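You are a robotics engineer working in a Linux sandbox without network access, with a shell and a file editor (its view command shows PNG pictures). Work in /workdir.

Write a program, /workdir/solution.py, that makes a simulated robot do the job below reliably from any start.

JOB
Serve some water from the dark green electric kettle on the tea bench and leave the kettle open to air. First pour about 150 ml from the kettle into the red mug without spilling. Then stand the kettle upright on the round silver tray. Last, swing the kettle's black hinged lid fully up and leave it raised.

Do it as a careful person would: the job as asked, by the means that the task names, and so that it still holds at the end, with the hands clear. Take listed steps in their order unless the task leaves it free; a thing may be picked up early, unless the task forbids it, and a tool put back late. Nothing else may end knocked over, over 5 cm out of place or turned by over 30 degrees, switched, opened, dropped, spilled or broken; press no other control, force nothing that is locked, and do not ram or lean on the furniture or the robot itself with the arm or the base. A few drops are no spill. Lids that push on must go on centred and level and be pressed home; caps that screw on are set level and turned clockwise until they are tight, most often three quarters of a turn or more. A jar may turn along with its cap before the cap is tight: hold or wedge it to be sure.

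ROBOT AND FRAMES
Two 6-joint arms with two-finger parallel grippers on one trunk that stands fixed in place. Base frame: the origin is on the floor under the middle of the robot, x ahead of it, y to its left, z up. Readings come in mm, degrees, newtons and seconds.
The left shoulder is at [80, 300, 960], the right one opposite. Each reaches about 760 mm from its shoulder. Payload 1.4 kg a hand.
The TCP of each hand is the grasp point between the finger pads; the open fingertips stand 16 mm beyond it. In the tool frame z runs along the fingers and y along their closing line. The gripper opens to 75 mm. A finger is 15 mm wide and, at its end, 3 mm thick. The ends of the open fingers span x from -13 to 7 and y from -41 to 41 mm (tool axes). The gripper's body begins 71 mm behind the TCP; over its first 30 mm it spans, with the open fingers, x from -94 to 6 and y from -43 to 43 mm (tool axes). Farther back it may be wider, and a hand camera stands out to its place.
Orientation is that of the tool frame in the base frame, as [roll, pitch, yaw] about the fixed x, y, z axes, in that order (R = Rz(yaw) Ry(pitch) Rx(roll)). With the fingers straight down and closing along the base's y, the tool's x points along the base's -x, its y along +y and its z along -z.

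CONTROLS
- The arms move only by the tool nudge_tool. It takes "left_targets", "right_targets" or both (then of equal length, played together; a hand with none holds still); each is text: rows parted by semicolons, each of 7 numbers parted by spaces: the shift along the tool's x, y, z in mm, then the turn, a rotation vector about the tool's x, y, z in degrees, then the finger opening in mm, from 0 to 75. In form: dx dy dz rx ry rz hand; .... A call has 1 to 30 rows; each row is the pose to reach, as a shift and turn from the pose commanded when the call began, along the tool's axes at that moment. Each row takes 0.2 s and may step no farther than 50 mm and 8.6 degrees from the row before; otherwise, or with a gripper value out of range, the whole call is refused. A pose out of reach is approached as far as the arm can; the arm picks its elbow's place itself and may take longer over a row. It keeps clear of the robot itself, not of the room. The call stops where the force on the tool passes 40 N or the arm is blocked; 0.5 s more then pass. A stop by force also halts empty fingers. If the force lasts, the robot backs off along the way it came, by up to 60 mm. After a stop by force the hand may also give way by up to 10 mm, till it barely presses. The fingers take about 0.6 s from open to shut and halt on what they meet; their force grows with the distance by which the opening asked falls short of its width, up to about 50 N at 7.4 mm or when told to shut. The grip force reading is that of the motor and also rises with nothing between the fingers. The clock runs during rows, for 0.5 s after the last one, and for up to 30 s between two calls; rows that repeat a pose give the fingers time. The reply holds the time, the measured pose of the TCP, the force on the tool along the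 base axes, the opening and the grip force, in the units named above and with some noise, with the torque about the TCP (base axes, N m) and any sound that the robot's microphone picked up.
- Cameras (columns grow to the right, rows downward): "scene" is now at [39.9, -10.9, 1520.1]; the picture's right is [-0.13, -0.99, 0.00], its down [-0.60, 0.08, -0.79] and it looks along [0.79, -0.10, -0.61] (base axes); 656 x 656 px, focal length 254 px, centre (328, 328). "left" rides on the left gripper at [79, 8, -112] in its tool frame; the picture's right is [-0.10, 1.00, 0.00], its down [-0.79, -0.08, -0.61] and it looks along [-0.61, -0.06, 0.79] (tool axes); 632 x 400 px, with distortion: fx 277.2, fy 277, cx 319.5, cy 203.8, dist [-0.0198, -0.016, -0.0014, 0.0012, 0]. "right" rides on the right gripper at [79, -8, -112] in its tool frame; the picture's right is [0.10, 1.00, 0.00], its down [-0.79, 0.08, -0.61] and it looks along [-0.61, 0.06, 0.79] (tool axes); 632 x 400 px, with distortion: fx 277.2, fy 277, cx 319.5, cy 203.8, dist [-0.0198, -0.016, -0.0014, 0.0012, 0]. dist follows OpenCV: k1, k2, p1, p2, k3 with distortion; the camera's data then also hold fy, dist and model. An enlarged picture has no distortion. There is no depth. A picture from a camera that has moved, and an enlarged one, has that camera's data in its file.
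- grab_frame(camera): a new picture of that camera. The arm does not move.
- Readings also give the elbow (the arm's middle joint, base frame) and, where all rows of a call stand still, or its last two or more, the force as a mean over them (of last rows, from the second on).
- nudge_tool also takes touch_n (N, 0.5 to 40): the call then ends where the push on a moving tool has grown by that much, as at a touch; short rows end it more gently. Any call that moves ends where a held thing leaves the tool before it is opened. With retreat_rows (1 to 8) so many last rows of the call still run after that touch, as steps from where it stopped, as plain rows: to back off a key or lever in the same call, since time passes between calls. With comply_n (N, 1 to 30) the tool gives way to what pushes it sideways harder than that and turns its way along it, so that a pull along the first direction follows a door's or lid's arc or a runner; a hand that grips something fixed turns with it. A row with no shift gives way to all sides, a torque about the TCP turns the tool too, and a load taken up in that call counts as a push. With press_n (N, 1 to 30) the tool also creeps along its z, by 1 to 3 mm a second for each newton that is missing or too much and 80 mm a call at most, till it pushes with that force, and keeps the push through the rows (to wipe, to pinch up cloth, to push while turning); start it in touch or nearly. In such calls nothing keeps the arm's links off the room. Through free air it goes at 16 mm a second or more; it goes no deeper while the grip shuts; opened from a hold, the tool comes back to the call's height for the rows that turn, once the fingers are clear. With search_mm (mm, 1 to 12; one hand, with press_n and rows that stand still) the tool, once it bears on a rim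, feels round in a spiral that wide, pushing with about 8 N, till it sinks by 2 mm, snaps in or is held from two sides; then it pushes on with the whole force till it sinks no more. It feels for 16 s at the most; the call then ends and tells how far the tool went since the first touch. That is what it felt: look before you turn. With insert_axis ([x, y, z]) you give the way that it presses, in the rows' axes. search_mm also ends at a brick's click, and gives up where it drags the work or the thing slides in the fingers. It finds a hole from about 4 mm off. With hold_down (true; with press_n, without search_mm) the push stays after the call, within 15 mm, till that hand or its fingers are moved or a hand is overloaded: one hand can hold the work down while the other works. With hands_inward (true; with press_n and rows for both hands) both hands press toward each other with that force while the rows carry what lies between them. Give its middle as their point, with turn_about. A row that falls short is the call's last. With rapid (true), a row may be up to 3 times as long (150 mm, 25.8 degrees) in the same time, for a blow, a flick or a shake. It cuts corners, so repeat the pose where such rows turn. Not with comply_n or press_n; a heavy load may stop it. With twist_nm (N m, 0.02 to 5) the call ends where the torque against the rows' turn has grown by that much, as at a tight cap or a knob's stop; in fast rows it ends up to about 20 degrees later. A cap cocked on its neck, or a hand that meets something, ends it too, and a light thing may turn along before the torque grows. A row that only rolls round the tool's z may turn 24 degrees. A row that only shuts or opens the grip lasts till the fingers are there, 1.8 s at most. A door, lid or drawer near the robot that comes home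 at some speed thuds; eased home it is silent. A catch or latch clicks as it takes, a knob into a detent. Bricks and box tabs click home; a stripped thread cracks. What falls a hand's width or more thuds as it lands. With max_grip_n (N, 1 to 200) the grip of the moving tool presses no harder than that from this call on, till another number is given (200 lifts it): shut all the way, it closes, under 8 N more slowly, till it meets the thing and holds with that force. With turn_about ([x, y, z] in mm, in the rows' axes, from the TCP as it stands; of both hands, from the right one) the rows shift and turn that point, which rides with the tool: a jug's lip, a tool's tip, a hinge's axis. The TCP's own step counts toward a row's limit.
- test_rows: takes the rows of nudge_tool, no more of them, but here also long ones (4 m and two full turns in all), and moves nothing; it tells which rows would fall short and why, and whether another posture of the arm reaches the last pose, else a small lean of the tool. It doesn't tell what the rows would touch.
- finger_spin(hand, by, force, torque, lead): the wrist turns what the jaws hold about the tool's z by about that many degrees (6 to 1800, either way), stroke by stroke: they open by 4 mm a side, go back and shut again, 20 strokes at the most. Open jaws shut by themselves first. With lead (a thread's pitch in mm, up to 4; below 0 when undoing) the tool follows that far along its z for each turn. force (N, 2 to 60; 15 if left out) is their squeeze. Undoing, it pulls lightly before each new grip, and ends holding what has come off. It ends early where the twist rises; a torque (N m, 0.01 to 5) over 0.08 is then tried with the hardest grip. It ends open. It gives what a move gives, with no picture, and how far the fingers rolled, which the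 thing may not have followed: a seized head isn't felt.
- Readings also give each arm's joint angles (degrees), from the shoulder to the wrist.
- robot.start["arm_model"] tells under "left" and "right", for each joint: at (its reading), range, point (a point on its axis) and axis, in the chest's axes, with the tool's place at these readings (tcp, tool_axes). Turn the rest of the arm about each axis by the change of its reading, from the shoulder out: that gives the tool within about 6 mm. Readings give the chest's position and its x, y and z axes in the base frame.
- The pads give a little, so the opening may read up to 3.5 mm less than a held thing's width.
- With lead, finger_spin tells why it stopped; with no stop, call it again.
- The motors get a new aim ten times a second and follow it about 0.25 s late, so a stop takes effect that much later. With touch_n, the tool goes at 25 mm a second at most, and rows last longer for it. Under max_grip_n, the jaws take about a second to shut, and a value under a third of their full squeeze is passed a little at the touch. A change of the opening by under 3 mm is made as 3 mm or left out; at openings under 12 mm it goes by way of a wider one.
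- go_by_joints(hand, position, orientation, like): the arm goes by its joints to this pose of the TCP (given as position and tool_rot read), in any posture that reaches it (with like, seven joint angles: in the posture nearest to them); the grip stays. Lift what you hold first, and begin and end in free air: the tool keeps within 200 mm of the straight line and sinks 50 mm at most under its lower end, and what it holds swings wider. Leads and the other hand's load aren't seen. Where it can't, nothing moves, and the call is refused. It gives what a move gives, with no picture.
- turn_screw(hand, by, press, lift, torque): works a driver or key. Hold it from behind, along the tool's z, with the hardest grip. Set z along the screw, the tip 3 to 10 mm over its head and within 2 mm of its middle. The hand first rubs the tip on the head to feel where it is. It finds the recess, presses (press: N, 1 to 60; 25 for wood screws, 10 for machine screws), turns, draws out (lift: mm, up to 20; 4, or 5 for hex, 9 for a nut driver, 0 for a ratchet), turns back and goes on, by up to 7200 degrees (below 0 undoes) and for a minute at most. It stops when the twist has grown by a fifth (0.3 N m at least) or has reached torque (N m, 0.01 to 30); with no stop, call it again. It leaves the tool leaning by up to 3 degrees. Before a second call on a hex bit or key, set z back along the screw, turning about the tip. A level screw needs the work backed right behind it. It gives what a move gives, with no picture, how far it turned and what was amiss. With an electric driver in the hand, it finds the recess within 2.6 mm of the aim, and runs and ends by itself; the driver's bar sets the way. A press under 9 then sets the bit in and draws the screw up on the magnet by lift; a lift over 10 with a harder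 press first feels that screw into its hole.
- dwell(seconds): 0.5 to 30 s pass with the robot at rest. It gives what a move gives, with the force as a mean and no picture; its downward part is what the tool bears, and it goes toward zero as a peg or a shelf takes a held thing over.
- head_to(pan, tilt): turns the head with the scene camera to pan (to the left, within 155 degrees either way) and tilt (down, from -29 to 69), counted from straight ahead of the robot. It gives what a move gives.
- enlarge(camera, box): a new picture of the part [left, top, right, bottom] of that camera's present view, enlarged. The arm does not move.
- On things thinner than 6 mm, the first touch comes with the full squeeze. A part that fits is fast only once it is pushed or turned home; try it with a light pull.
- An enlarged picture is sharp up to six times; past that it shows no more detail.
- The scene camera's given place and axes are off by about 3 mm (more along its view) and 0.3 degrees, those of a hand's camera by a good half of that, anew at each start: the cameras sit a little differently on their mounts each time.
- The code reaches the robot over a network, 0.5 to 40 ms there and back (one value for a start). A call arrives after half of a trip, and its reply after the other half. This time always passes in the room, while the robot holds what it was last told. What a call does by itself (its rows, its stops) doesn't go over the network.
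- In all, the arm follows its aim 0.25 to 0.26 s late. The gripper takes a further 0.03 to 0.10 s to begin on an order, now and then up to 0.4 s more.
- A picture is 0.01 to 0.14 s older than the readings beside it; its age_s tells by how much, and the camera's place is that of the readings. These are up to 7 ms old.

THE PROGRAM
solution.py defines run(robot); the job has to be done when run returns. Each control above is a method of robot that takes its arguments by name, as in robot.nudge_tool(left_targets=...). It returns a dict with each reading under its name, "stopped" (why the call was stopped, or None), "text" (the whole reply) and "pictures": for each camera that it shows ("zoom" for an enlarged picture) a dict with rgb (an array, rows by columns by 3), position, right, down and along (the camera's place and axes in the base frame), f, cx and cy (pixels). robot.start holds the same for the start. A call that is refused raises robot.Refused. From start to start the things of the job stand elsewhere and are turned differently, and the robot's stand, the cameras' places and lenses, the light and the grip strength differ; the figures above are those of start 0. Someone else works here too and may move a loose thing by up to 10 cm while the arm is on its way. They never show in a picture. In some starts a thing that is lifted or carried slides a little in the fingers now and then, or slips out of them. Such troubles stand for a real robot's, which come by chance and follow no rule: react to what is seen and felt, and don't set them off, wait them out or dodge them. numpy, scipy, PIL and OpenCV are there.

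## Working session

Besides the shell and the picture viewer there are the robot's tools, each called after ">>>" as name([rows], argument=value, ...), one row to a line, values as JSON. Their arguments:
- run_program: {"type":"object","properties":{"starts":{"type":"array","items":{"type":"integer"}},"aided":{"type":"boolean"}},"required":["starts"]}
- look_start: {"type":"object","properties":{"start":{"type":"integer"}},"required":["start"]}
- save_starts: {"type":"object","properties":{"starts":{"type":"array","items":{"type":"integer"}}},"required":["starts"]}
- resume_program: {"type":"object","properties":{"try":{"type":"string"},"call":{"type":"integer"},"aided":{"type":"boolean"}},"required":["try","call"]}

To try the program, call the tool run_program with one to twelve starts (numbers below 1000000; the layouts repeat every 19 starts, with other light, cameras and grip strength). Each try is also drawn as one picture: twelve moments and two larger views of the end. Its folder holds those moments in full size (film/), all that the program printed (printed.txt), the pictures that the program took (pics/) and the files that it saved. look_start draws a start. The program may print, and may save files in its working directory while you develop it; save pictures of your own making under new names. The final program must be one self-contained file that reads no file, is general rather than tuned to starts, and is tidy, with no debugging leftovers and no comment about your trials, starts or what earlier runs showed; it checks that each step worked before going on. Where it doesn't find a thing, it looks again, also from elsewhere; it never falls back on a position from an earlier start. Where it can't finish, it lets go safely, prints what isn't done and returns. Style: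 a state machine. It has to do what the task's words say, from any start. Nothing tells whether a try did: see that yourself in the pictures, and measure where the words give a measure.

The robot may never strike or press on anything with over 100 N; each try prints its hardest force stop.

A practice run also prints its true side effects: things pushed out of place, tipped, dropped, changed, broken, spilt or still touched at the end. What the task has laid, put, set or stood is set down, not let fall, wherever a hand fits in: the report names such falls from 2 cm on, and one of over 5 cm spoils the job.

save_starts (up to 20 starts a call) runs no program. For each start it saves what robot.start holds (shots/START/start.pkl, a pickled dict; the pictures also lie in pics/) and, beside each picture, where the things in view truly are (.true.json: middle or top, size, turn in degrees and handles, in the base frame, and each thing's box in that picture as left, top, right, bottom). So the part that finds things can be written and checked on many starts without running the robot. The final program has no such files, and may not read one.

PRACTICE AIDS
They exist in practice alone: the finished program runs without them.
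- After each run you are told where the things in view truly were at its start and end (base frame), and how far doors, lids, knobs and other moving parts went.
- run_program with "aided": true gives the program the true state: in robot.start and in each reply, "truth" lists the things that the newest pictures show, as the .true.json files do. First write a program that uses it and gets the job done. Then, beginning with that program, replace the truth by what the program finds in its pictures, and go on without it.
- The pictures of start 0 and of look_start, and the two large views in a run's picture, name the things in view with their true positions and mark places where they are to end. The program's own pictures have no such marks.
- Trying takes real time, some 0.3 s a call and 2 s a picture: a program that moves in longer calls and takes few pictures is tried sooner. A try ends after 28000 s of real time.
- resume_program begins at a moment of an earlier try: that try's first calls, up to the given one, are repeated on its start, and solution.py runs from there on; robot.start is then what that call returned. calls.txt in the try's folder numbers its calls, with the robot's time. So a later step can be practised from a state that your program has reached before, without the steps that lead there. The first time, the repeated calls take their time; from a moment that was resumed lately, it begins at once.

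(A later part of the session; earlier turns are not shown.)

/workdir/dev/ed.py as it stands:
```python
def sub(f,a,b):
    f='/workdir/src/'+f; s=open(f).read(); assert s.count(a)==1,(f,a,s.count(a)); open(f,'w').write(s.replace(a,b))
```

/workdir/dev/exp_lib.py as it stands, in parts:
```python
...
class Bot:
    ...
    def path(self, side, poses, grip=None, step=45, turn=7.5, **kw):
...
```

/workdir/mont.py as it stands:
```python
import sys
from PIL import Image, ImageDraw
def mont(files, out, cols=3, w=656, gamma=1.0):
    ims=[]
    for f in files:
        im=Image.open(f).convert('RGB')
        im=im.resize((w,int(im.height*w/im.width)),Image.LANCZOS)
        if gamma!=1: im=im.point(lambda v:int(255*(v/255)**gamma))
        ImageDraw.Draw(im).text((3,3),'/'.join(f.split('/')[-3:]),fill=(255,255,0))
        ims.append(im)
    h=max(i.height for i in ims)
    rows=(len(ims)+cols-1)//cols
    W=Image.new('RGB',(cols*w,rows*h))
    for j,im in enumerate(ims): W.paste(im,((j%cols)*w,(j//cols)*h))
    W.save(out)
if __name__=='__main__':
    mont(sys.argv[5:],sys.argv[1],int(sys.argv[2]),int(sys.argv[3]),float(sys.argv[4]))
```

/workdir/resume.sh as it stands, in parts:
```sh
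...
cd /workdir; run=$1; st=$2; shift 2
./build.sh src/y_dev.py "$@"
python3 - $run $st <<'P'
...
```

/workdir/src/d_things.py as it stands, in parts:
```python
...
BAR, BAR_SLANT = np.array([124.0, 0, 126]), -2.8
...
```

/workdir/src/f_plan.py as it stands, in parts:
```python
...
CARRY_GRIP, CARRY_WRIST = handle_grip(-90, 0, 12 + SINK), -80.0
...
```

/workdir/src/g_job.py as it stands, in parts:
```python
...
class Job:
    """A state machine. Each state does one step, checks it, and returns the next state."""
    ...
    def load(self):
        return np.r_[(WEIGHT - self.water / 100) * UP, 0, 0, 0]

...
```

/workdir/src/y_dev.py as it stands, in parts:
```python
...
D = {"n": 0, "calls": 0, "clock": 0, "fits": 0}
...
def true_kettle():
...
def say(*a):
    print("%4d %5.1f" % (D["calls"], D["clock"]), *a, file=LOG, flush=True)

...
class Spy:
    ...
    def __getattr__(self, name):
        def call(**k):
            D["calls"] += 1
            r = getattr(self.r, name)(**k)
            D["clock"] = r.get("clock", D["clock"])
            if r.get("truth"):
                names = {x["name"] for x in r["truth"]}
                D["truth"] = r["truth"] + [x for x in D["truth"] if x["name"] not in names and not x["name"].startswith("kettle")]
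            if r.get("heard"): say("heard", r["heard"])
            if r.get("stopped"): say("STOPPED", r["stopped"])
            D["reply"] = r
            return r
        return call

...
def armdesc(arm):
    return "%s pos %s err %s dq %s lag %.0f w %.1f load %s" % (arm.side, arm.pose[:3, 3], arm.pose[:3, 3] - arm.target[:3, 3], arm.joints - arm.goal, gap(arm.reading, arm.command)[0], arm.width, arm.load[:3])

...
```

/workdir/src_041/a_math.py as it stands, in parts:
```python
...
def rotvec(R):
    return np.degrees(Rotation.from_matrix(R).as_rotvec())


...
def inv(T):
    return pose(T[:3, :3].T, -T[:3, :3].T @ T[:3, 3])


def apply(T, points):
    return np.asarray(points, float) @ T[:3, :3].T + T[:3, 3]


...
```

```bash
cd /workdir; ./sm 044; python3 dev/pl.py 044; ./lg 044_start128 "==|STOP|heard|FAIL" 130; grep "fit pour" runs/044_start128/log.txt | sed -E 's/ +/ /g' | awk '{printf "%s:%s,%s,%s,%s  ", $1,$6,$7,$9,$10}'
```

```text
044_start125 L11 take carr aim pour plac unla swin | pours 20 tilt 91.4 -19..-15 0..5 120..145 | tugs 2 | minfit 0.75@133 line_up |  188 314.9 end trueK [ 546.4 -111.5 923.9] yaw -119 lean 0.1 lid 81.8
044_start127 L13 take carr aim pour plac unla swin | pours 19 tilt 92.5 -19..-11 0..5 120..147 | tugs 3 | minfit 0.74@124 line_up |  183 324.2 end trueK [ 422.7 -116.1 924. ] yaw -106 lean 0.0 lid 81.7
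044_start128 L14 take carr aim pour reco carr aim pour reco carr aim pour reco carr aim pour reco carr aim pour reco plac turn take carr aim pour reco plac take carr aim pour plac unla swin | pours 22 tilt 92.9 -13..-8 -1..4 125..145 | tugs 1 | minfit 0.22@180 pour |  389 609.4 end trueK [ 404.2 -110.9 924.3] yaw -103 lean 0.3 lid 82.0
044_start129 L15 turn take carr aim pour plac unla swin | pours 20 tilt 93.0 -18..-8 1..8 123..148 | tugs 3 | minfit 0.71@13 line_up |  215 357.9 end trueK [547.6 -51. 923.9] yaw -116 lean 0.1 lid 81.7
044_start130 L16 take carr aim pour plac unla swin | pours 22 tilt 92.0 -14..-11 -10..4 125..152 | tugs 2 | minfit 0.74@120 line_up |  185 315.3 end trueK [540. -60.7 924.1] yaw -121 lean 0.1 lid 81.9
044_start133 L0 turn take carr aim pour plac unla swin | pours 22 tilt 93.6 -17..-13 -8..4 123..146 | tugs 3 | minfit 0.65@62 pour |  212 357.9 end trueK [ 530. -154.7 923.8] yaw -123 lean 0.2 lid 81.7
044_start125 L11 n20 kin -17..-9  -17..-12  -1..2   | cam  -2..0    -7..-1   -6..-3  | los [ -45. -348. -360.] ev 65 51
044_start127 L13 n19 kin -10..-3   -8..-6   -6..-3  | cam  -3..-0   -8..-3  -10..-7  | los [-183. -262. -361.] ev 72 83
044_start128 L14 n22 kin -17..-3    9..11  -17..-4  | cam  -8..-1   -6..-2  -14..-8  | los [-214. -180. -365.] ev 66 106
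044_start129 L15 n20 kin  -7..2   -10..-6   -8..-6  | cam  -7..2    -9..-3  -13..-6  | los [-200. -219. -382.] ev 68 79
044_start130 L16 n22 kin  -2..9     5..17  -18..-11 | cam  -6..-4   -8..-2  -13..-8  | los [-140. -267. -367.] ev 54 77
044_start133 L0  n22 kin   6..10   11..21   -4..-1  | cam  -4..-1   -9..-0   -9..-5  | los [  21. -338. -347.] ev 82 30
 0 0.0 == prepare trueK [434.9 215.9 920. ] yaw -95 lean 0.1 lid -0.0
 2 7.7 == survey trueK [434.9 215.9 920. ] yaw -95 lean 0.1 lid -0.0
 7 8.8 == take trueK [434.9 215.9 920. ] yaw -95 lean 0.1 lid -0.0
 25 38.3 fit check_load kettle 33/100 ev-1 FAIL [451.8 68.5 999. ] moved 37/7.4 vs true [14.7 -14.4 12.2] [27.5 12.4 34. ]
 25 38.3 == carry trueK [427.5 52.7 963.5] yaw -142 lean 24.0 lid -0.0
 28 46.1 == aim trueK [178. -430.3 1110.9] yaw 141 lean 57.4 lid -0.0
 36 56.2 == pour trueK [177.9 -429.9 1110.3] yaw 141 lean 57.5 lid -0.0
 38 57.9 == recover trueK [176.3 -430.9 1053.7] yaw 140 lean 58.4 lid -0.0
 40 65.8 == carry trueK [176.2 -430.8 1053.6] yaw 140 lean 58.5 lid -0.0
 43 68.1 == aim trueK [177.9 -430.1 1103.1] yaw 141 lean 57.8 lid -0.0
 50 77.7 == pour trueK [178.5 -430.1 1103.3] yaw 141 lean 57.6 lid -0.0
 52 79.4 == recover trueK [177.9 -430.3 1055.2] yaw 140 lean 58.5 lid -0.0
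 54 87.2 == carry trueK [178.5 -430. 1054.4] yaw 140 lean 58.3 lid -0.0
 57 89.5 == aim trueK [179.2 -429.4 1104.1] yaw 141 lean 57.8 lid -0.0
 64 98.8 == pour trueK [179.2 -429.4 1104.9] yaw 141 lean 57.8 lid -0.0
 66 100.6 == recover trueK [177.9 -429.7 1054.3] yaw 141 lean 58.3 lid -0.0
 68 108.5 == carry trueK [178.4 -429.7 1053.6] yaw 141 lean 58.1 lid -0.0
 71 110.8 == aim trueK [179. -429. 1104.5] yaw 141 lean 57.6 lid -0.0
 80 121.7 == pour trueK [179.2 -429.1 1105.1] yaw 142 lean 57.5 lid -0.0
 82 123.4 == recover trueK [185.4 -426.1 1051.4] yaw 149 lean 57.0 lid -0.0
 84 131.3 == carry trueK [186.1 -426.2 1051.4] yaw 150 lean 56.9 lid -0.0
 87 133.5 == aim trueK [185.1 -426.5 1099.9] yaw 149 lean 56.4 lid -0.0
 94 143.1 == pour trueK [185.3 -426.2 1100.4] yaw 150 lean 56.4 lid -0.0
 96 144.8 == recover trueK [183.7 -426.6 1049.7] yaw 149 lean 56.9 lid -0.0
 98 152.6 == place trueK [183.9 -426.5 1049.3] yaw 149 lean 56.9 lid -0.0
 103 159.5 fit check_load kettle 39/100 ev15 FAIL [435. -220.6 1041.9] moved 48/10.1 vs true [13.6 -9. -36.8] [33.1 17.6 27.4]
 111 177.8 == survey trueK [406.2 -119.6 924. ] yaw -141 lean 0.1 lid -0.0
 116 178.8 == turn trueK [406.2 -119.6 924. ] yaw -141 lean 0.1 lid -0.0
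 139 213.8 == survey trueK [399.2 -123.4 924. ] yaw -110 lean 0.1 lid -0.0
 144 214.8 == take trueK [399.2 -123.4 924. ] yaw -110 lean 0.1 lid -0.0
 166 247.9 == carry trueK [403.2 -133. 1042.3] yaw -126 lean 1.8 lid -0.0
 168 247.9 fit find_mug mug 48/100 ev18 FAIL [735.7 413. 903.6] moved 34/0.2 vs true [318.7 727.5 -16.4]
 169 255.3 == aim trueK [210.3 -433.7 1088.4] yaw 168 lean 53.1 lid -0.0
 176 264.6 == pour trueK [210.4 -433.9 1087.9] yaw 168 lean 53.0 lid -0.0
 180 267.8 == recover trueK [202.7 -438.2 1040.9] yaw 167 lean 54.5 lid -0.0
 182 275.8 == place trueK [203. -437.1 1040.2] yaw 167 lean 54.4 lid -0.0
 186 281.6 fit check_load kettle 41/100 ev29 FAIL [392.2 -243.3 1083.4] moved 29/4.9 vs true [12.6 4.6 25. ] [20.3 2.6 22. ]
 194 300.3 == survey trueK [428.3 -126.7 924. ] yaw -108 lean 0.1 lid -0.0
 199 301.3 == take trueK [428.3 -126.7 924. ] yaw -108 lean 0.1 lid -0.0
 217 328.7 == carry trueK [427. -132.7 1044.6] yaw -127 lean 1.6 lid -0.0
 219 328.7 fit find_mug mug 46/100 ev19 FAIL [733.3 411.9 905.1] moved 31/0.3 vs true [316.3 726.4 -14.9]
 220 336.1 == aim trueK [220.7 -421.2 1093.3] yaw -149 lean 49.6 lid -0.0
 227 345.3 == pour trueK [220.5 -421.1 1092.6] yaw -149 lean 49.7 lid -0.0
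 292 470.1 == place trueK [205.3 -421.8 1049.5] yaw -149 lean 50.1 lid -0.0
 305 493.9 == survey trueK [405. -111.7 924. ] yaw -105 lean 0.0 lid -0.0
 310 494.9 == unlatch trueK [405. -111.7 924. ] yaw -105 lean 0.0 lid -0.0
 354 561.8 == survey trueK [405.2 -109.6 924.1] yaw -105 lean 0.1 lid 2.9
 359 562.8 == swing trueK [405.2 -109.6 924.1] yaw -105 lean 0.1 lid 2.9
 384 608.4 == survey trueK [404.2 -110.9 924.3] yaw -103 lean 0.3 lid 82.0
38:29/100,ev-15,0.51,ev18  52:25/100,ev-16,0.60,ev22  66:28/100,ev-15,0.44,ev10  82:25/100,ev-15,0.47,ev17  96:26/100,ev-15,0.44,ev16  180:22/100,ev-21,0.49,ev22  229:73/100,ev66,0.78,ev71  231:74/100,ev66,0.80,ev71  233:85/100,ev92,0.87,ev97  236:86/100,ev104,0.89,ev106  239:86/100,ev106,0.85,ev107  242:85/100,ev108,0.86,ev108  245:81/100,ev105,0.83,ev105  248:82/100,ev105,0.82,ev105  251:78/100,ev103,0.80,ev103  254:83/100,ev110,0.83,ev111  257:85/100,ev112,0.85,ev114  260:82/100,ev111,0.82,ev113  263:86/100,ev115,0.84,ev115  266:84/100,ev115,0.88,ev120  269:83/100,ev108,0.86,ev114  272:82/100,ev110,0.83,ev112  275:81/100,ev112,0.82,ev113  278:85/100,ev108,0.85,ev109  281:83/100,ev108,0.84,ev110  284:84/100,ev108,0.83,ev110  287:81/100,ev108,0.87,ev111  290:84/100,ev106,0.88,ev110  
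```

```bash
cd /workdir; sed -E 's/ +/ /g; s/\[ /[/g' runs/044_start128/log.txt | awk '$1>=7 && $1<=38 || $1>=96 && $1<=116' | cut -c1-230; echo; sed -E 's/ +/ /g; s/\[ /[/g' runs/044_start128/log.txt | awk '$1>=155 && $1<=196' | cut -c1-230
```

```text
 7 8.8 fit find_tray tray 97/100 ev147 [422.7 -86.9 922. ] moved 4/0.3 
 7 8.8 == take trueK [434.9 215.9 920. ] yaw -95 lean 0.1 lid -0.0
 8 16.0 mv right pos [354.9 54.7 1169. ] err [-0.2 -4.3 -1. ] dq [-0.2 -0.9 0.7 1.1 0. 0.8] lag 4 w 51.9 load [0. 0. 0.] 
 9 17.7 mv right pos [351.6 98.7 1078.4] err [1.3 -2.9 2.4] dq [-0.3 -0.7 0.5 -0. 0.3 -0.1] lag 4 w 51.9 load [0. 0. 0.] 
 10 18.4 mv right pos [350.5 100.6 1074.9] err [0.3 -1. -1.1] dq [-0.1 -0.2 0.5 -0.2 0.2 0. ] lag 3 w 51.9 load [0. 0. 0.] 
 11 18.4 fit line_up kettle 92/100 ev119 [442.1 203.8 900.9] moved 25/5.6 vs true [8.6 -0.1 -8.2] [-1.5 -5.3 -1.5]
 11 18.4 correct right bias [-1. 1.3 -1. 2.3 1.1 -2.2]
 12 21.1 mv right pos [386.5 97.8 1050.3] err [-3.6 -0.3 0.3] dq [0.5 -0.1 0.3 -0.4 -0.6 -1. ] lag 4 w 51.9 load [0. 0. 0.] 
 13 21.8 mv right pos [388.9 97.8 1050.1] err [-1.3 -0.3 0.1] dq [0.2 -0. 0.2 -0.4 -0.4 -0.1] lag 5 w 51.9 load [0. 0. 0.] 
 14 21.8 fit line_up kettle 93/100 ev91 [441.2 218.9 921.3] moved 5/2.1 vs true [1.8 3.4 1.3] [-0.4 0. -2.4]
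 14 21.8 correct right bias [-0.9 2. -2.2 2.5 -0. -2.3]
 15 24.2 mv right pos [436.1 94.8 1048. ] err [-1.9 0.9 2. ] dq [0.2 -0.4 0.2 0.1 0. 0.7] lag 6 w 51.9 load [0. 0. 0.] trueK [434.9 215.9 920. ] yaw -95 lean 0.1 lid -0.0
 16 24.9 mv right pos [437.6 95. 1044.5] err [-0.4 1.1 -1.5] dq [0.1 0.3 -0.1 -0.2 -0.2 0.2] lag 4 w 51.9 load [0. 0. 0.] trueK [434.9 215.9 920. ] yaw -95 lean 0.1 lid -0.0
 17 26.4 fingers 31.0 right pos [438.4 94.8 1043.6] err [0.4 0.8 -2.4] dq [0. 0.4 -0.1 -0.2 -0.1 0.2] lag 4 w 30.8 load [0. 0. 0.] trueK [434.9 215.9 920. ] yaw -95 lean 0.1 lid -0.0
 18 27.9 mv right pos [456.4 94.7 1044. ] err [-3.5 2.6 -2. ] dq [0.5 0.1 0.3 -0.2 -0.2 -0. ] lag 7 w 30.8 load [0. 0. 0.] trueK [435.1 215.3 920. ] yaw -94 lean 0.1 lid -0.0
 19 28.6 mv right pos [459.4 93.5 1043.2] err [-0.5 1.5 -2.8] dq [0.1 0.2 0.1 0.3 0.3 -0. ] lag 7 w 30.8 load [0. 0. 0.] trueK [435.9 214.7 919.9] yaw -93 lean 0.1 lid -0.0
 20 30.2 fingers 0.0 right pos [459.9 91.7 1040.9] err [-0. -0.4 -5.1] dq [-0. 0.3 -0.1 1.4 -0.1 0.3] lag 7 w 19.9 load [0. 0. 0.] trueK [437.1 215.1 920.1] yaw -92 lean 0.1 lid -0.0
 21 30.9 mv right pos [459. 92. 1041.1] err [-0.9 0.3 0.3] dq [0.1 -0.1 0.1 0. 0. -0.1] lag 1 w 19.9 load [0. 0. 0.] trueK [437.1 215.1 920.1] yaw -92 lean 0.1 lid -0.0
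 22 34.4 mv right pos [400.4 32.1 1039.5] err [3.4 2.2 -6.5] dq [-0.3 1. -0.4 0.7 0.3 1.7] lag 56 w 19.9 load [0. 0. 7.1] trueK [402.8 159.4 921.1] yaw -103 lean 1.0 lid -0.0
 23 37.6 mv right pos [415.2 -34.2 1116.4] err [0. 2.9 2. ] dq [0.2 0.5 -0.7 -1. -1.2 2.6] lag 67 w 21.4 load [0. 0. 10.5] trueK [432.6 62.4 970.1] yaw -141 lean 23.1 lid -0.0
 24 38.3 mv right pos [414.5 -37.1 1113.6] err [-0.7 -0. -0.8] dq [0.1 0.4 -0.3 -0.2 -1. 0.5] lag 68 w 21.4 load [0. 0. 10.5] trueK [427.5 52.7 963.5] yaw -142 lean 24.0 lid -0.0
 25 38.3 fit check_load kettle 33/100 ev-1 FAIL [451.8 68.5 999. ] moved 37/7.4 vs true [14.7 -14.4 12.2] [27.5 12.4 34. ]
 25 38.3 == carry trueK [427.5 52.7 963.5] yaw -142 lean 24.0 lid -0.0
 27 38.3 fit find_mug mug 100/100 ev135 [416.8 -311.8 924.1] moved 12/0.5 vs true [-0.2 2.7 4.1]
 28 46.1 mv right pos [244.7 -442. 1266.6] err [-1.6 -0.1 3.9] dq [0. -0.1 -0.7 -0.2 -0.1 0.6] lag 23 w 21.1 load [0. 0. 10.5] trueK [178. -430.3 1110.9] yaw 141 lean 57.4 lid -0.0
 28 46.1 == aim trueK [178. -430.3 1110.9] yaw 141 lean 57.4 lid -0.0
 29 53.0 mv left pos [423.6 -157. 1358.4] err [-1.9 4.6 5.9] dq [0.1 -0.9 0.3 0.1 0.4 0. ] lag 7 w 0.0 load [0. 0. 0.] 
 30 53.7 mv left pos [425.4 -162.8 1350.8] err [-0. -1.2 -1.8] dq [-0. 0. 0.3 -0.2 -0.2 -0.1] lag 4 w 0.0 load [0. 0. 0.] 
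 31 54.4 mv left pos [425.7 -162.7 1351.2] err [0.2 -1.1 -1.4] dq [-0. 0. 0.3 -0.3 -0.1 -0.1] lag 3 w 0.0 load [0. 0. 0.] 
 33 54.4 fit find_mug mug 98/100 ev121 [416.7 -311.6 924.3] moved 12/0.7 vs true [-0.4 2.9 4.3]
 35 54.4 fit mug_in mug 98/100 ev117 [409.3 -302.7 912.6] moved 28/3.4 vs true [-7.8 11.7 -7.4]
 35 54.4 correct left bias [0.4 -0.2 0.1 1.5 0.1 -0.1]
 36 56.2 mv left pos [424.1 -164.1 1354.1] err [-1.4 -2.5 1.6] dq [-0.2 0.1 0.1 -1. -0.1 0.1] lag 4 w 0.0 load [0. 0. 0.] 
 36 56.2 == pour trueK [177.9 -429.9 1110.3] yaw 141 lean 57.5 lid -0.0
 37 57.9 mv right pos [244.9 -442.5 1208.7] err [-1.4 -0.7 1.6] dq [-0.3 -0.4 -0.6 1.3 0.6 1. ] lag 26 w 21.1 load [0. 0. 10.5] trueK [176.3 -430.9 1053.7] yaw 140 lean 58.4 lid -0.0
 38 57.9 fit mug_in mug 97/100 ev113 [415.6 -311.3 921.1] moved 2/2.4 vs true [-1.4 3.2 1.1]
 38 57.9 fit pour kettle 29/100 ev-15 wide 0.51 ev18
 38 57.9 == recover trueK [176.3 -430.9 1053.7] yaw 140 lean 58.4 lid -0.0
 96 144.8 fit mug_in mug 94/100 ev113 [414.7 -312.6 922.3] moved 3/2.0 vs true [-2.3 1.9 2.3]
 96 144.8 fit pour kettle 26/100 ev-15 wide 0.44 ev16
 96 144.8 == recover trueK [183.7 -426.6 1049.7] yaw 149 lean 56.9 lid -0.0
 97 146.4 mv right pos [245.9 -442.2 1208. ] err [-0.4 -0.3 0.9] dq [-0.2 -0.3 -0.2 0.4 0.5 0.4] lag 27 w 21.1 load [0. 0. 10.5] trueK [183.7 -426.5 1049.5] yaw 149 lean 57.0 lid -0.0
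 98 152.6 mv left pos [230.2 502.7 1129.9] err [0.7 0.7 1.9] dq [0.1 0.3 -0.3 -0.1 -0.2 0. ] lag 2 w 0.0 load [0. 0. 0.] 
 98 152.6 == place trueK [183.9 -426.5 1049.3] yaw 149 lean 56.9 lid -0.0
 100 152.6 fit find_tray tray 98/100 ev151 [421.6 -92. 922.3] moved 3/0.2 
 101 158.8 mv right pos [377.7 -297. 1213.9] err [-3.5 -2.6 3.8] dq [-0.3 -1. -0.3 1.2 0.8 0.6] lag 60 w 21.1 load [0. 0. 10.5] trueK [368.9 -224.9 1061.8] yaw -156 lean 37.2 lid -0.0
 102 159.5 mv right pos [380.5 -294.7 1211.3] err [-0.7 -0.3 1.2] dq [-0.1 -0.4 0.1 0.1 0.6 0.3] lag 60 w 21.1 load [0. 0. 10.5] trueK [372.1 -224.1 1058.9] yaw -156 lean 37.1 lid -0.0
 103 159.5 fit check_load kettle 39/100 ev15 FAIL [435. -220.6 1041.9] moved 48/10.1 vs true [13.6 -9. -36.8] [33.1 17.6 27.4]
 105 159.5 fit find_tray tray 98/100 ev127 [421. -92. 923.] moved 3/0.2 
 106 166.2 mv right pos [414.2 -212.4 1090.5] err [2. 2.7 40.5] dq [0.3 -1.8 -1.2 -7.5 0.1 -1.6] lag 47 w 21.1 load [0. 0. 0.] trueK [438.7 -116.4 958.4] yaw -151 lean 27.6 lid -0.0
 107 168.1 mv right pos [413.6 -212.2 1091.9] err [-0.6 0.1 1.4] dq [0. -0.4 0.1 0.1 0.3 0. ] lag 1 w 21.1 load [0. 0. 0.] trueK [438.5 -116.8 957.7] yaw -151 lean 26.9 lid -0.0
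 108 169.6 fingers 36.0 right pos [412.9 -212.1 1089.4] err [-1.3 0.2 -1.1] dq [0.2 -0.3 0.1 0.7 0. -0.5] lag 2 w 36.7 load [0. 0. 0.] trueK [429.5 -125. 945.7] yaw -141 lean 17.0 lid -0.0
 109 172.5 mv right pos [309. -181.5 1093.5] err [-2.5 -6.7 -15.7] dq [-0.3 -1. 1.5 6.1 -1.8 1.4] lag 17 w 36.3 load [0. 0. 0.] 
 110 174.5 mv right pos [310.8 -195.2 1222.4] err [-0.9 -2.6 -2.4] dq [0. 0.3 0.5 -1.7 -0.5 -1.7] lag 4 w 36.3 load [0. 0. 0.] 
 111 177.8 mv right pos [230.3 -504. 1125.8] err [0.9 -2. -2.2] dq [0. 0.5 0.2 -0.4 -0.3 -0. ] lag 3 w 36.3 load [0. 0. 0.] 
 111 177.8 == survey trueK [406.2 -119.6 924. ] yaw -141 lean 0.1 lid -0.0
 114 178.8 fit kettle_near body 85/100 ev96 [407.9 -116.8 928. ] moved 30/0.2 
 114 178.8 NEAR [411.1 -117.1 922.4] vs true [4.8 2.5 -1.6] [0.2 0.4 -0.2] False
 115 178.8 fit find_mug mug 88/100 ev101 [416.7 -311.5 924.1] moved 13/0.5 vs true [-0.3 2.9 4.1]
 116 178.8 fit find_tray tray 83/100 ev52 [420.1 -94.7 921.6] moved 4/0.3 
 116 178.8 == turn trueK [406.2 -119.6 924. ] yaw -141 lean 0.1 lid -0.0

 155 231.5 fit line_up kettle 93/100 ev85 [403.6 -116.9 922.4] moved 3/2.5 vs true [-0.3 7.7 -2.2] [-0.3 0.3 -2.5]
 155 231.5 correct right bias [-0.4 4.1 -0.5 0.3 -1.1 -1.8]
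 156 234.1 mv right pos [368.4 -242. 1043.6] err [-2.9 -1.4 -5.2] dq [0.2 -0.4 0.9 0.3 -0.2 -0.3] lag 5 w 52.3 load [0. 0. 0.] trueK [399.2 -123.4 924. ] yaw -110 lean 0.1 lid -0.0
 157 234.8 mv right pos [371.7 -240.8 1046.6] err [0.5 -0.2 -2.2] dq [-0.1 0.4 0.1 -0.1 -0. -0.1] lag 5 w 52.3 load [0. 0. 0.] trueK [399.2 -123.4 924. ] yaw -110 lean 0.1 lid -0.0
 158 235.5 mv right pos [372.6 -239.3 1048.2] err [1.3 1.2 -0.6] dq [-0.1 0.4 -0.1 -0.2 0.4 -0.1] lag 4 w 52.3 load [0. 0. 0.] trueK [399.2 -123.4 924. ] yaw -110 lean 0.1 lid -0.0
 159 237.0 fingers 31.0 right pos [372. -239.5 1047.9] err [0.7 1.1 -0.9] dq [-0.1 0.1 -0.1 0.4 0.4 0.5] lag 5 w 31.2 load [0. 0. 0.] trueK [399.2 -123.4 924. ] yaw -110 lean 0.1 lid -0.0
 160 238.6 mv right pos [389.9 -246.4 1047. ] err [-2. 1.7 -1.8] dq [0.3 -0.6 0.4 0.8 0.4 0.2] lag 7 w 31.2 load [0. 0. 0.] trueK [399.8 -123.1 924. ] yaw -110 lean 0.0 lid -0.0
 161 239.3 mv right pos [392.1 -247.1 1047.2] err [0.2 0.9 -1.6] dq [0.1 0.2 -0.2 0.8 -0. 0.2] lag 8 w 31.2 load [0. 0. 0.] trueK [400.6 -124. 924.1] yaw -109 lean 0.1 lid -0.0
 162 240.8 fingers 0.0 right pos [392. -247.2 1046.1] err [0.1 0.8 -2.7] dq [0.1 0.3 -0.2 1. 0.1 -0.3] lag 8 w 20.3 load [0. 0. 0.] trueK [401.9 -124. 924. ] yaw -109 lean 0.1 lid -0.0
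 163 241.5 mv right pos [391.9 -246.6 1045.7] err [-0.2 0.7 -0.4] dq [0.1 0. 0.1 -0.1 0.1 -0.1] lag 1 w 20.3 load [0. 0. 0.] trueK [401.9 -123.8 924. ] yaw -109 lean 0.1 lid -0.0
 164 244.8 mv right pos [359. -240.1 1046.7] err [1.7 0.2 -2.1] dq [-0.4 -0.5 -0.1 2.7 1. 3.1] lag 43 w 19.9 load [0. 0. 7.9] trueK [399.1 -123.5 924.1] yaw -123 lean 0.1 lid -0.0
 165 247.9 mv right pos [356.4 -253.5 1168.3] err [0.8 -0. -4.7] dq [-0.1 0.4 0.7 -0.6 -0.6 1.4] lag 59 w 19.9 load [0. 0. 10.5] trueK [403.2 -133. 1042.3] yaw -126 lean 1.8 lid -0.0
 166 247.9 fit check_load kettle 91/100 ev196 [407.7 -129.2 1039.7] moved 10/2.7 vs true [3.9 2.2 -4.1] [0.1 0.7 0.4]
 166 247.9 == carry trueK [403.2 -133. 1042.3] yaw -126 lean 1.8 lid -0.0
 168 247.9 fit find_mug mug 48/100 ev18 FAIL [735.7 413. 903.6] moved 34/0.2 vs true [318.7 727.5 -16.4]
 169 255.3 mv right pos [241.2 -445.2 1260.2] err [0.3 1.2 1.8] dq [0.4 0.3 -0.7 0. -0.6 1.8] lag 27 w 20.7 load [0. 0. 10.5] trueK [210.3 -433.7 1088.4] yaw 168 lean 53.1 lid -0.0
 169 255.3 == aim trueK [210.3 -433.7 1088.4] yaw 168 lean 53.1 lid -0.0
 170 262.1 mv left pos [423.5 -158.2 1355.8] err [-2. 3.3 4. ] dq [-0. -0.8 0.5 -0. 0.5 -0.3] lag 6 w 0.0 load [0. 0. 0.] 
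 171 262.9 mv left pos [425.6 -160.5 1351.8] err [0.2 1. -0. ] dq [-0. -0.3 0.4 -0. 0.5 -0.1] lag 4 w 0.0 load [0. 0. 0.] 
 173 262.9 fit find_mug mug 97/100 ev123 [416.6 -311.6 924.4] moved 11/0.7 vs true [-0.4 2.9 4.4]
 175 262.9 fit mug_in mug 99/100 ev120 [414.2 -312.8 920.7] moved 16/1.9 vs true [-2.8 1.7 0.7]
 175 262.9 correct left bias [0.5 -0.2 0.1 1.4 0.3 -0.7]
 176 264.6 mv left pos [425.4 -161. 1351.4] err [-0.1 0.6 -0.4] dq [-0.1 -0.3 0.4 -0. 0.4 0. ] lag 4 w 0.0 load [0. 0. 0.] 
 176 264.6 == pour trueK [210.4 -433.9 1087.9] yaw 168 lean 53.0 lid -0.0
 177 266.4 mv right pos [242.4 -445.1 1213.1] err [1.5 1.2 1.9] dq [0.3 0.4 -0.8 0.5 -0.1 1.7] lag 28 w 20.7 load [0. 0. 10.5] trueK [207.8 -434. 1041.1] yaw 169 lean 53.3 lid -0.0
 178 267.1 mv right pos [241.6 -445.3 1212.5] err [0.6 1. 1.3] dq [0.3 -0. -0.3 -0.1 -0. 1.1] lag 28 w 20.7 load [0. 0. 10.5] trueK [206.7 -435. 1040.4] yaw 169 lean 53.4 lid -0.0
 179 267.8 mv right pos [240.7 -446.5 1212. ] err [-0.2 -0.2 0.8] dq [-0. -0. 0.2 -0.9 -0.1 -0.6] lag 27 w 20.7 load [0. 0. 10.5] trueK [202.6 -438.3 1040.9] yaw 167 lean 54.5 lid -0.0
 180 267.8 fit mug_in mug 94/100 ev113 [414.6 -312.3 920.8] moved 3/1.8 vs true [-2.4 2.2 0.8]
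 180 267.8 fit pour kettle 22/100 ev-21 wide 0.49 ev22
 180 267.8 == recover trueK [202.7 -438.2 1040.9] yaw 167 lean 54.5 lid -0.0
 181 269.6 mv right pos [240.7 -446.5 1212. ] err [-0.2 -0.2 0.8] dq [-0. -0. 0.2 -0.9 -0.1 -0.6] lag 27 w 20.7 load [0. 0. 10.5] trueK [203.2 -437.3 1040.5] yaw 167 lean 54.4 lid -0.0
 182 275.8 mv left pos [229.3 501.4 1129.3] err [-0.2 -0.6 1.3] dq [0.1 -0.1 -0.1 0.1 -0.2 0.1] lag 1 w 0.0 load [0. 0. 0.] 
 182 275.8 == place trueK [203. -437.1 1040.2] yaw 167 lean 54.4 lid -0.0
 184 275.8 fit find_tray tray 98/100 ev149 [414. -101.8 922.1] moved 3/0.3 
 185 281.6 mv right pos [363.7 -327.8 1221. ] err [-1.7 -3. 1.3] dq [-0.5 -0.4 0.1 -0. 0.2 -0.4] lag 61 w 20.7 load [0. 0. 10.5] trueK [375.7 -254.6 1055.2] yaw -147 lean 30.3 lid -0.0
 186 281.6 fit check_load kettle 41/100 ev29 FAIL [392.2 -243.3 1083.4] moved 29/4.9 vs true [12.6 4.6 25. ] [20.3 2.6 22. ]
 188 281.6 fit find_tray tray 98/100 ev135 [413.5 -101.9 922.6] moved 3/0.3 
 189 288.7 mv right pos [410.3 -239.7 1080.6] err [0.5 -2.5 30.5] dq [-0.2 -1.8 -0.5 -5.5 -0.2 -1.3] lag 34 w 20.7 load [0. 0. 0.] trueK [432.2 -126.1 946.5] yaw -134 lean 17.8 lid -0.0
 190 290.4 mv right pos [409.5 -240.3 1080.8] err [-0.8 -0.6 0.2] dq [0. -0.2 0.3 -0.4 -0.1 0.2] lag 1 w 20.7 load [0. 0. 0.] trueK [431.5 -126.7 945.8] yaw -134 lean 17.6 lid -0.0
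 191 292.0 fingers 36.0 right pos [408.9 -239.7 1068.8] err [-1.4 0. -11.7] dq [0.2 0.5 0.8 1. -0.1 -0.4] lag 11 w 35.5 load [0. 0. 0.] trueK [428.2 -126.2 924.1] yaw -108 lean 0.1 lid -0.0
 192 294.9 mv right pos [307. -204.2 1103. ] err [0.7 1.1 1.9] dq [-0.2 -0.7 -0.9 3.5 0.2 2.7] lag 2 w 35.5 load [0. 0. 0.] 
 193 297.2 mv right pos [324.1 -227.9 1241.3] err [0.4 0.4 -3.2] dq [0.1 0.1 0.3 0.2 -0.4 0.1] lag 3 w 35.5 load [0. 0. 0.] 
 194 300.3 mv right pos [229.2 -502.1 1124.3] err [-0.3 -0.1 -3.7] dq [-0.2 -0.5 1. -0.6 0.3 -0.1] lag 4 w 35.5 load [0. 0. 0.] 
 194 300.3 == survey trueK [428.3 -126.7 924. ] yaw -108 lean 0.1 lid -0.0
```

```bash
cd /workdir; R=runs/044_start128; ls $R/fit_* | tr '\n' ' ' | sed 's#runs/044_start128/##g' | cut -c1-900; python3 mont.py /tmp/m.png 3 500 1.0 $R/fit_025.jpg $R/fit_103.jpg $R/fit_166.jpg $R/fit_186.jpg $R/fit_038.jpg $R/fit_180.jpg
```

```text
fit_005.jpg fit_006.jpg fit_007.jpg fit_011.jpg fit_014.jpg fit_025.jpg fit_027.jpg fit_033.jpg fit_035.jpg fit_038.jpg fit_042.jpg fit_047.jpg fit_049.jpg fit_052.jpg fit_056.jpg fit_061.jpg fit_063.jpg fit_066.jpg fit_070.jpg fit_077.jpg fit_079.jpg fit_082.jpg fit_086.jpg fit_091.jpg fit_093.jpg fit_096.jpg fit_100.jpg fit_103.jpg fit_105.jpg fit_114.jpg fit_115.jpg fit_116.jpg fit_120.jpg fit_123.jpg fit_128.jpg fit_142.jpg fit_143.jpg fit_144.jpg fit_151.jpg fit_155.jpg fit_166.jpg fit_168.jpg fit_173.jpg fit_175.jpg fit_180.jpg fit_184.jpg fit_186.jpg fit_188.jpg fit_197.jpg fit_198.jpg fit_199.jpg fit_204.jpg fit_206.jpg fit_217.jpg fit_219.jpg fit_224.jpg fit_226.jpg fit_229.jpg fit_231.jpg fit_233.jpg fit_236.jpg fit_239.jpg fit_242.jpg fit_245.jpg fit_248.jpg fit_251.jpg fit_254.jpg fit_257.jpg fit_260.jpg fit_263.jpg fit_266.jpg fit_269.jpg fit_272.jpg fit_275.jpg fit_278.jpg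 
```

View /tmp/m.png

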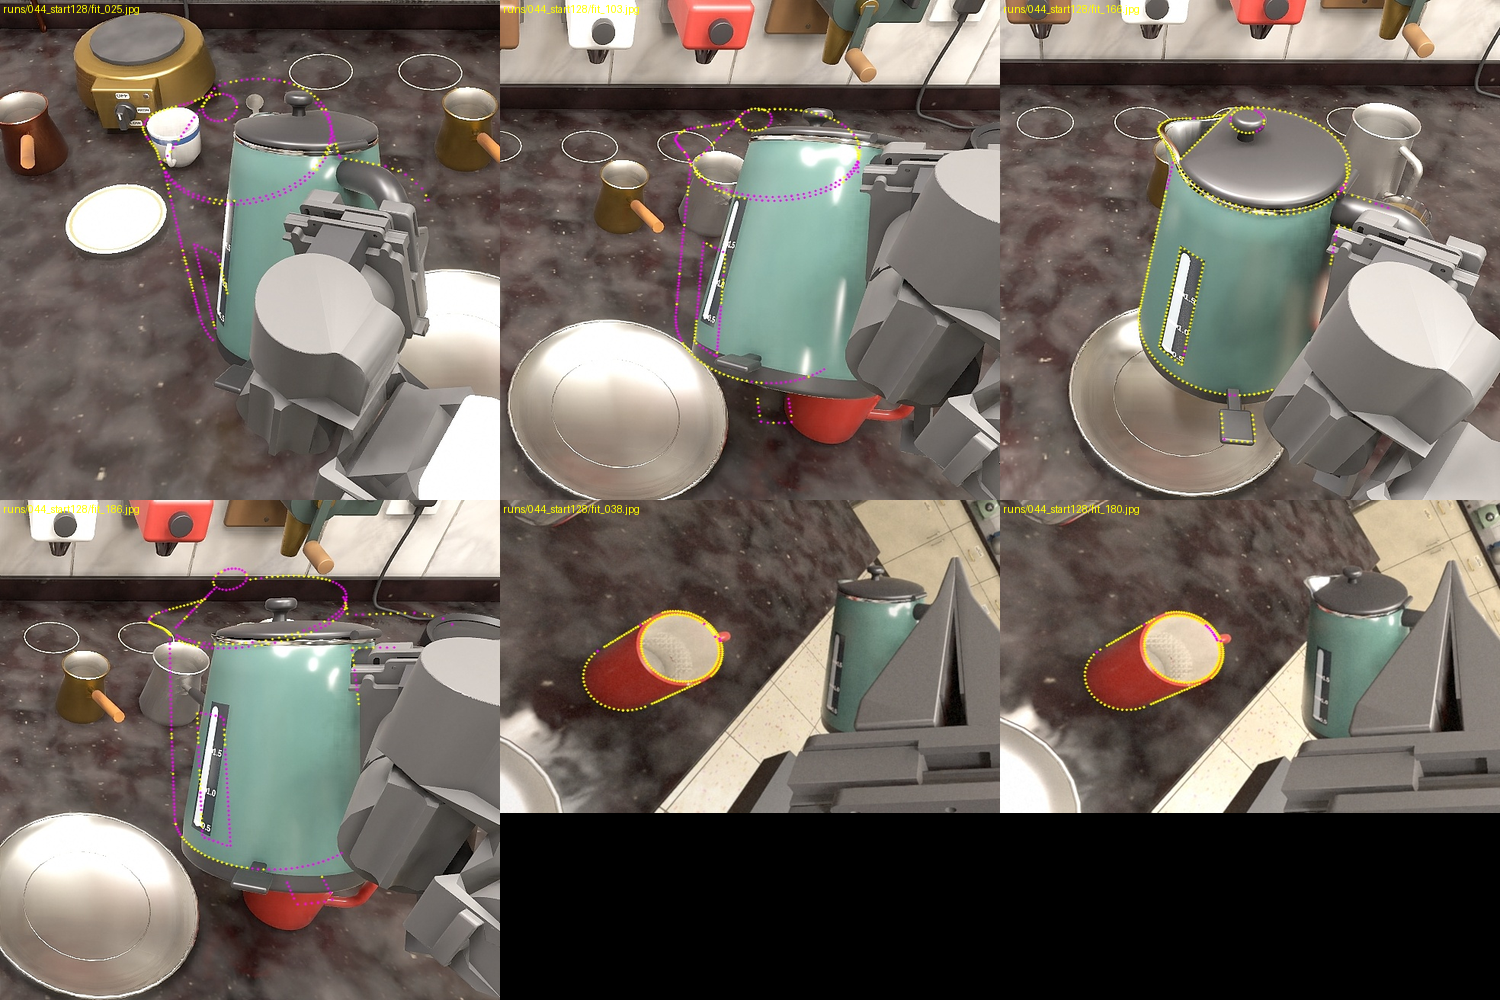

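```bash
cd /workdir; ls runs/044_start128 | grep -v fit_; sed -n 18,26p runs/044_start128/calls.txt | cut -c1-260; for r in runs/04[124]_*; do echo -n "$(basename $r) "; grep -E "fingers 0.0 right|check_load" $r/log.txt | sed -E 's/ +/ /g' | sed -E 's/.* w ([0-9.]+) load.*/w\1/; s/.*kettle ([0-9]+)\/100.*moved ([0-9.\/]+).*/(\1 \2)/' | tr '\n' ' '; grep -E "mv right.*load \[ *0. +0. +10" $r/log.txt | sed -E 's/.* w ([0-9.]+) load.*/\1/' | sort -n | sed -n '1p;$p' | tr '\n' ' '; echo; done
```

```text
calls.txt
ckpt.pkl
dump.pkl
film
film.png
log.txt
pics
printed.txt
solution.py
18 27.9 s nudge_tool
19 28.6 s nudge_tool
20 30.2 s nudge_tool
21 30.9 s nudge_tool
22 34.4 s nudge_tool
23 37.6 s nudge_tool
24 38.3 s nudge_tool
25 38.3 s enlarge
26 39.1 s grab_frame
041_start100 w21.0 w20.7  47 72.3 fit check_load kettle 293/307 n2 [471.9 34.2 974.5] moved 12/11.3 vs true [ 2.7 3.6 -5.5] [0.5 1.1 0.4]  124 194.3 fit check_load kettle 336/358 n1 [ 449.6 -227.8 1060.3] moved 4/4.3 vs true [ 3.7 1.3 -6.9] [0.8 1.5 0.6] w20.2 21.0 21.3 
041_start104 w24.5 w22.0  90 137.7 fit check_load kettle 243/266 n1 [ 448.4 55.5 1019.7] moved 6/7.0 vs true [-5.4 2.2 -4. ] [0.3 0.9 0.2]  177 276.4 fit check_load kettle 322/362 n1 [ 430.9 -61. 1057.2] moved 6/1.2 vs true [-3.4 3.1 -1.8] [0.5 0.4 1. ] w20.5 21.0 21.8 
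041_start107 w21.3  51 73.2 fit check_load kettle 251/299 n1 [540.7 -72.5 993.4] moved 14/6.5 vs true [ 2.4 -2.8 -3.8] [0.5 0.7 0.4]  137 204.9 fit check_load kettle 270/299 n1 [ 564.5 -277.6 1067.1] moved 9/1.2 vs true [ 5.6 -4.6 -2.9] [0.2 0.6 0.5] w20.5 20.9 21.1 
041_start96 w20.5  24 37.2 fit check_load kettle 280/291 n1 [479.1 37.4 984.1] moved 7/4.3 vs true [ 0.9 2.4 -4.7] [0.3 1. 0.3]  102 160.6 fit check_load kettle 291/334 n1 [ 524.2 -160.6 1065.2] moved 4/0.6 vs true [ 1.1 1.7 -4.9] [0.5 1.1 0.5] w20.1 20.5 20.5 
041_start97 w21.7  26 40.8 fit check_load kettle 148/176 n1 [ 567.7 -98.1 1068.4] moved 10/1.3 vs true [ 1.4 0.8 -6.9] [-0.1 0.5 -0. ]  108 165.5 fit check_load kettle 286/334 n1 [ 547.7 -185. 1068.2] moved 7/1.6 vs true [ 3.4 -0.4 -6.4] [0.3 1. 0.5] w19.9 20.6 21.3 
041_start98 w20.3  44 70.8 fit check_load kettle 216/246 n1 [ 494.8 -352.1 1079.4] moved 19/6.0 vs true [ 1.3 -3.2 -6.3] [0.2 0.5 0.8]  135 206.1 fit check_load kettle 241/267 n1 [ 543.9 -249.1 1088.4] moved 4/6.4 vs true [-1.2 -2. -5.7] [1.5 1.9 0.8] w19.9 19.9 19.9 
042_start114 w21.6 w20.9 (96 8/5.1) (87 9/14.0) w20.2 20.5 20.5 
042_start118 w23.0 w21.5 w20.3 (95 7/3.6) (90 9/2.8) w20.1 19.9 20.1 
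042_start120 w21.0 (95 4/5.1) (91 3/12.1) w20.4 20.6 20.9 
042_start121 w20.9 (92 13/3.9) (86 5/1.1) w20.9 20.5 20.9 
042_start122 w22.9 w20.9 (93 4/6.3) (90 4/0.8) w20.0 20.6 20.6 
042_start124 w20.8 w21.1 (84 7/8.0) (85 4/1.6) w20.5 20.8 20.8 
044_start125 w21.7 (91 5/7.1) (85 7/1.4) w20.8 21.4 21.4 
044_start127 w20.7 (92 2/6.0) (87 2/4.9) w20.2 20.6 20.6 
044_start128 w19.9 (33 37/7.4) (39 48/10.1) w22.2 w20.3 (91 10/2.7) (41 29/4.9) w20.3 (89 10/4.5) (85 7/4.7) w20.3 19.9 21.4 
044_start129 w21.7 w21.0 (95 6/5.4) (85 1/1.1) w20.6 20.6 20.6 
044_start130 w20.1 (97 11/3.0) (87 9/3.9) w20.1 19.7 20.1 
044_start133 w21.5 w21.1 (90 6/6.6) (86 2/7.8) w20.3 20.5 20.7 
```

```bash
cd /workdir; python3 - <<'EOF'
import sys; sys.path.insert(0,'dev')
from ed import sub
sub('y_dev.py','''lag %.0f w %.1f load %s" % (''','''lag %.0f w %.1f F %.0f load %s" % (''')
sub('y_dev.py','''arm.width, arm.load[:3])''','''arm.width, D.get("force", {}).get(arm.side, 0), arm.load[:3])''')
sub('y_dev.py','''            D["reply"] = r
''','''            D["reply"] = r
            if "left_finger_force" in r: D["force"] = {s: r[s + "_finger_force"] for s in ("left", "right")}
''')
EOF
cat > /tmp/extra.py <<'EOF'

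_cl = Job.check_load
def check_load(self):
    _cl(self)
    say("INHAND", rotvec((CARRY_GRIP @ inv(self.right.pose) @ true_kettle())[:3, :3]), apply(inv(self.right.pose) @ true_kettle(), BAR))
    raise SystemExit
Job.check_load = check_load
EOF
./resume.sh 044_start128 take /tmp/extra.py
```

```text
resume 044_start128 call 7
```

>>> resume_program(try="044_start128", call=7, aided=true)

```text
start 128: the program ran to its end; ended at 40 s after 20 calls; force stops 0; side effects: kettle is still touched; picture: runs/045_start128/film.png
truly, at the start (base frame, mm): kettle middle [432.0, 187.0, 1018.0], turned -95.0 degrees; mug middle [411.0, -333.0, 969.0], turned -108.0 degrees; serving tray top [422.0, -88.0, 922.0], turned 5.0 degrees; kettle lid middle [435.0, 215.0, 1119.0], turned to -0.0 degrees (shut 0.0, open 82.0); kettle switch middle [334.0, 171.0, 942.0], turned to -0.0 degrees (shut 0.0, open 14.0); saucer middle [620.0, 280.0, 928.0], turned -115.0 degrees; tokens drawer middle [478.0, -330.0, 764.0], slid to 0.0 (shut 0.0, open 336.0); tea glass middle [610.0, -380.0, 966.0], turned 150.0 degrees; spoons drawer middle [478.0, 121.0, 764.0], slid to 0.0 (shut 0.0, open 336.0); gas knob middle [637.0, 610.0, 962.0], turned to 0.0 degrees (shut 0.0, open 160.0); serving tray middle [422.0, -88.0, 930.0], turned 5.0 degrees; coffee pot middle [693.0, 388.0, 972.0], turned -65.0 degrees
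truly, at the end (base frame, mm): kettle middle [440.0, 38.0, 1063.0], turned -135.0 degrees; mug middle [411.0, -333.0, 969.0], turned -108.0 degrees; serving tray top [422.0, -88.0, 922.0], turned 5.0 degrees; kettle lid middle [495.0, 56.0, 1150.0], turned to -0.0 degrees (shut 0.0, open 82.0); kettle switch middle [335.0, 93.0, 1021.0], turned to -0.0 degrees (shut 0.0, open 14.0); serving tray middle [422.0, -88.0, 930.0], turned 5.0 degrees; coffee pot middle [699.0, -139.0, 972.0], turned -80.0 degrees; spoons drawer middle [478.0, 121.0, 764.0], slid to 0.0 (shut 0.0, open 336.0); saucer middle [620.0, 280.0, 928.0], turned -115.0 degrees; coffee pot middle [698.0, -265.0, 978.0], turned -85.0 degrees; tea glass middle [610.0, -380.0, 966.0], turned 150.0 degrees
truly, parts that move: kettle lid turns from 0 (shut) to 82 (open) degrees: -0 at the start, -0 to -0 on the way, -0 at the end; kettle switch turns from 0 (shut) to 14 (open) degrees: -0 at the start, -0 to -0 on the way, -0 at the end; tokens drawer slides from 0 (shut) to 336 (open) mm: 0 at the start, 0 to 0 on the way, 0 at the end; spoons drawer slides from 0 (shut) to 336 (open) mm: 0 at the start, 0 to 0 on the way, 0 at the end; gas knob turns from 0 (shut) to 160 (open) degrees: 0 at the start, 0 to 0 on the way, 0 at the end; coffee plate dial turns from 0 (shut) to 160 (open) degrees: 0 at the start, 0 to 0 on the way, 0 at the end; coffee plunger slides from 0 (shut) to 12 (open) mm: -0 at the start, -0 to -0 on the way, -0 at the end
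```

```bash
cd /workdir; sed -E 's/ +/ /g; s/\[ /[/g' runs/045_start128/log.txt | tail -9 | cut -c1-230
```

```text
 21 30.0 mv right pos [459.4 94.5 1043.9] err [-0.4 2.5 -2.1] dq [0.2 0.4 -0.3 0.2 0.2 -0.1] lag 6 w 30.8 F 0 load [0. 0. 0.] trueK [435.7 215.2 920. ] yaw -94 lean 0.0 lid -0.0
 22 31.5 fingers 0.0 right pos [459.7 92.2 1041.7] err [-0.2 0.2 -4.3] dq [0.1 0.4 -0.3 1.1 -0.1 -0.2] lag 5 w 20.3 F 53 load [0. 0. 0.] trueK [437.3 215.5 920. ] yaw -93 lean 0.1 lid -0.0
 23 32.2 mv right pos [458.9 92.6 1041.5] err [-0.8 0.3 -0.2] dq [0.1 0. 0. 0.1 -0.1 0. ] lag 1 w 20.3 F 54 load [0. 0. 0.] trueK [437.3 215.5 920. ] yaw -93 lean 0.1 lid -0.0
 24 35.7 mv right pos [399.4 32.6 1039.6] err [2.4 2.7 -6.4] dq [-0.2 1.2 -0.4 -0.3 0.1 0.5] lag 55 w 20.3 F 53 load [0. 0. 7.1] trueK [401.6 159.2 920.8] yaw -103 lean 0.8 lid -0.0
 25 38.9 mv right pos [414.4 -36.3 1116.5] err [-0.8 0.8 2.1] dq [0.2 0.3 -0.1 -2.2 -1.5 1.9] lag 67 w 21.1 F 53 load [0. 0. 10.5] trueK [431.2 68.9 975. ] yaw -135 lean 19.1 lid -0.0
 26 39.6 mv right pos [414.6 -37.4 1112.8] err [-0.6 -0.3 -1.6] dq [0.1 0.5 -0.1 -0.6 -0.9 -0.4] lag 69 w 21.1 F 53 load [0. 0. 10.5] trueK [425.7 58.8 963.6] yaw -135 lean 20.5 lid -0.0
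 27 39.6 fit check_load kettle 39/100 ev13 FAIL [446.9 62.9 958.6] moved 31/9.3 vs true [29.4 4.4 -2.8] [16. -2. 19.1]
 27 39.6 INHAND [-19.1 -5.3 -24.1] [0.2 -1.5 -31.4]
 27 39.6 end trueK [425.7 58.8 963.6] yaw -135 lean 20.5 lid -0.0
```

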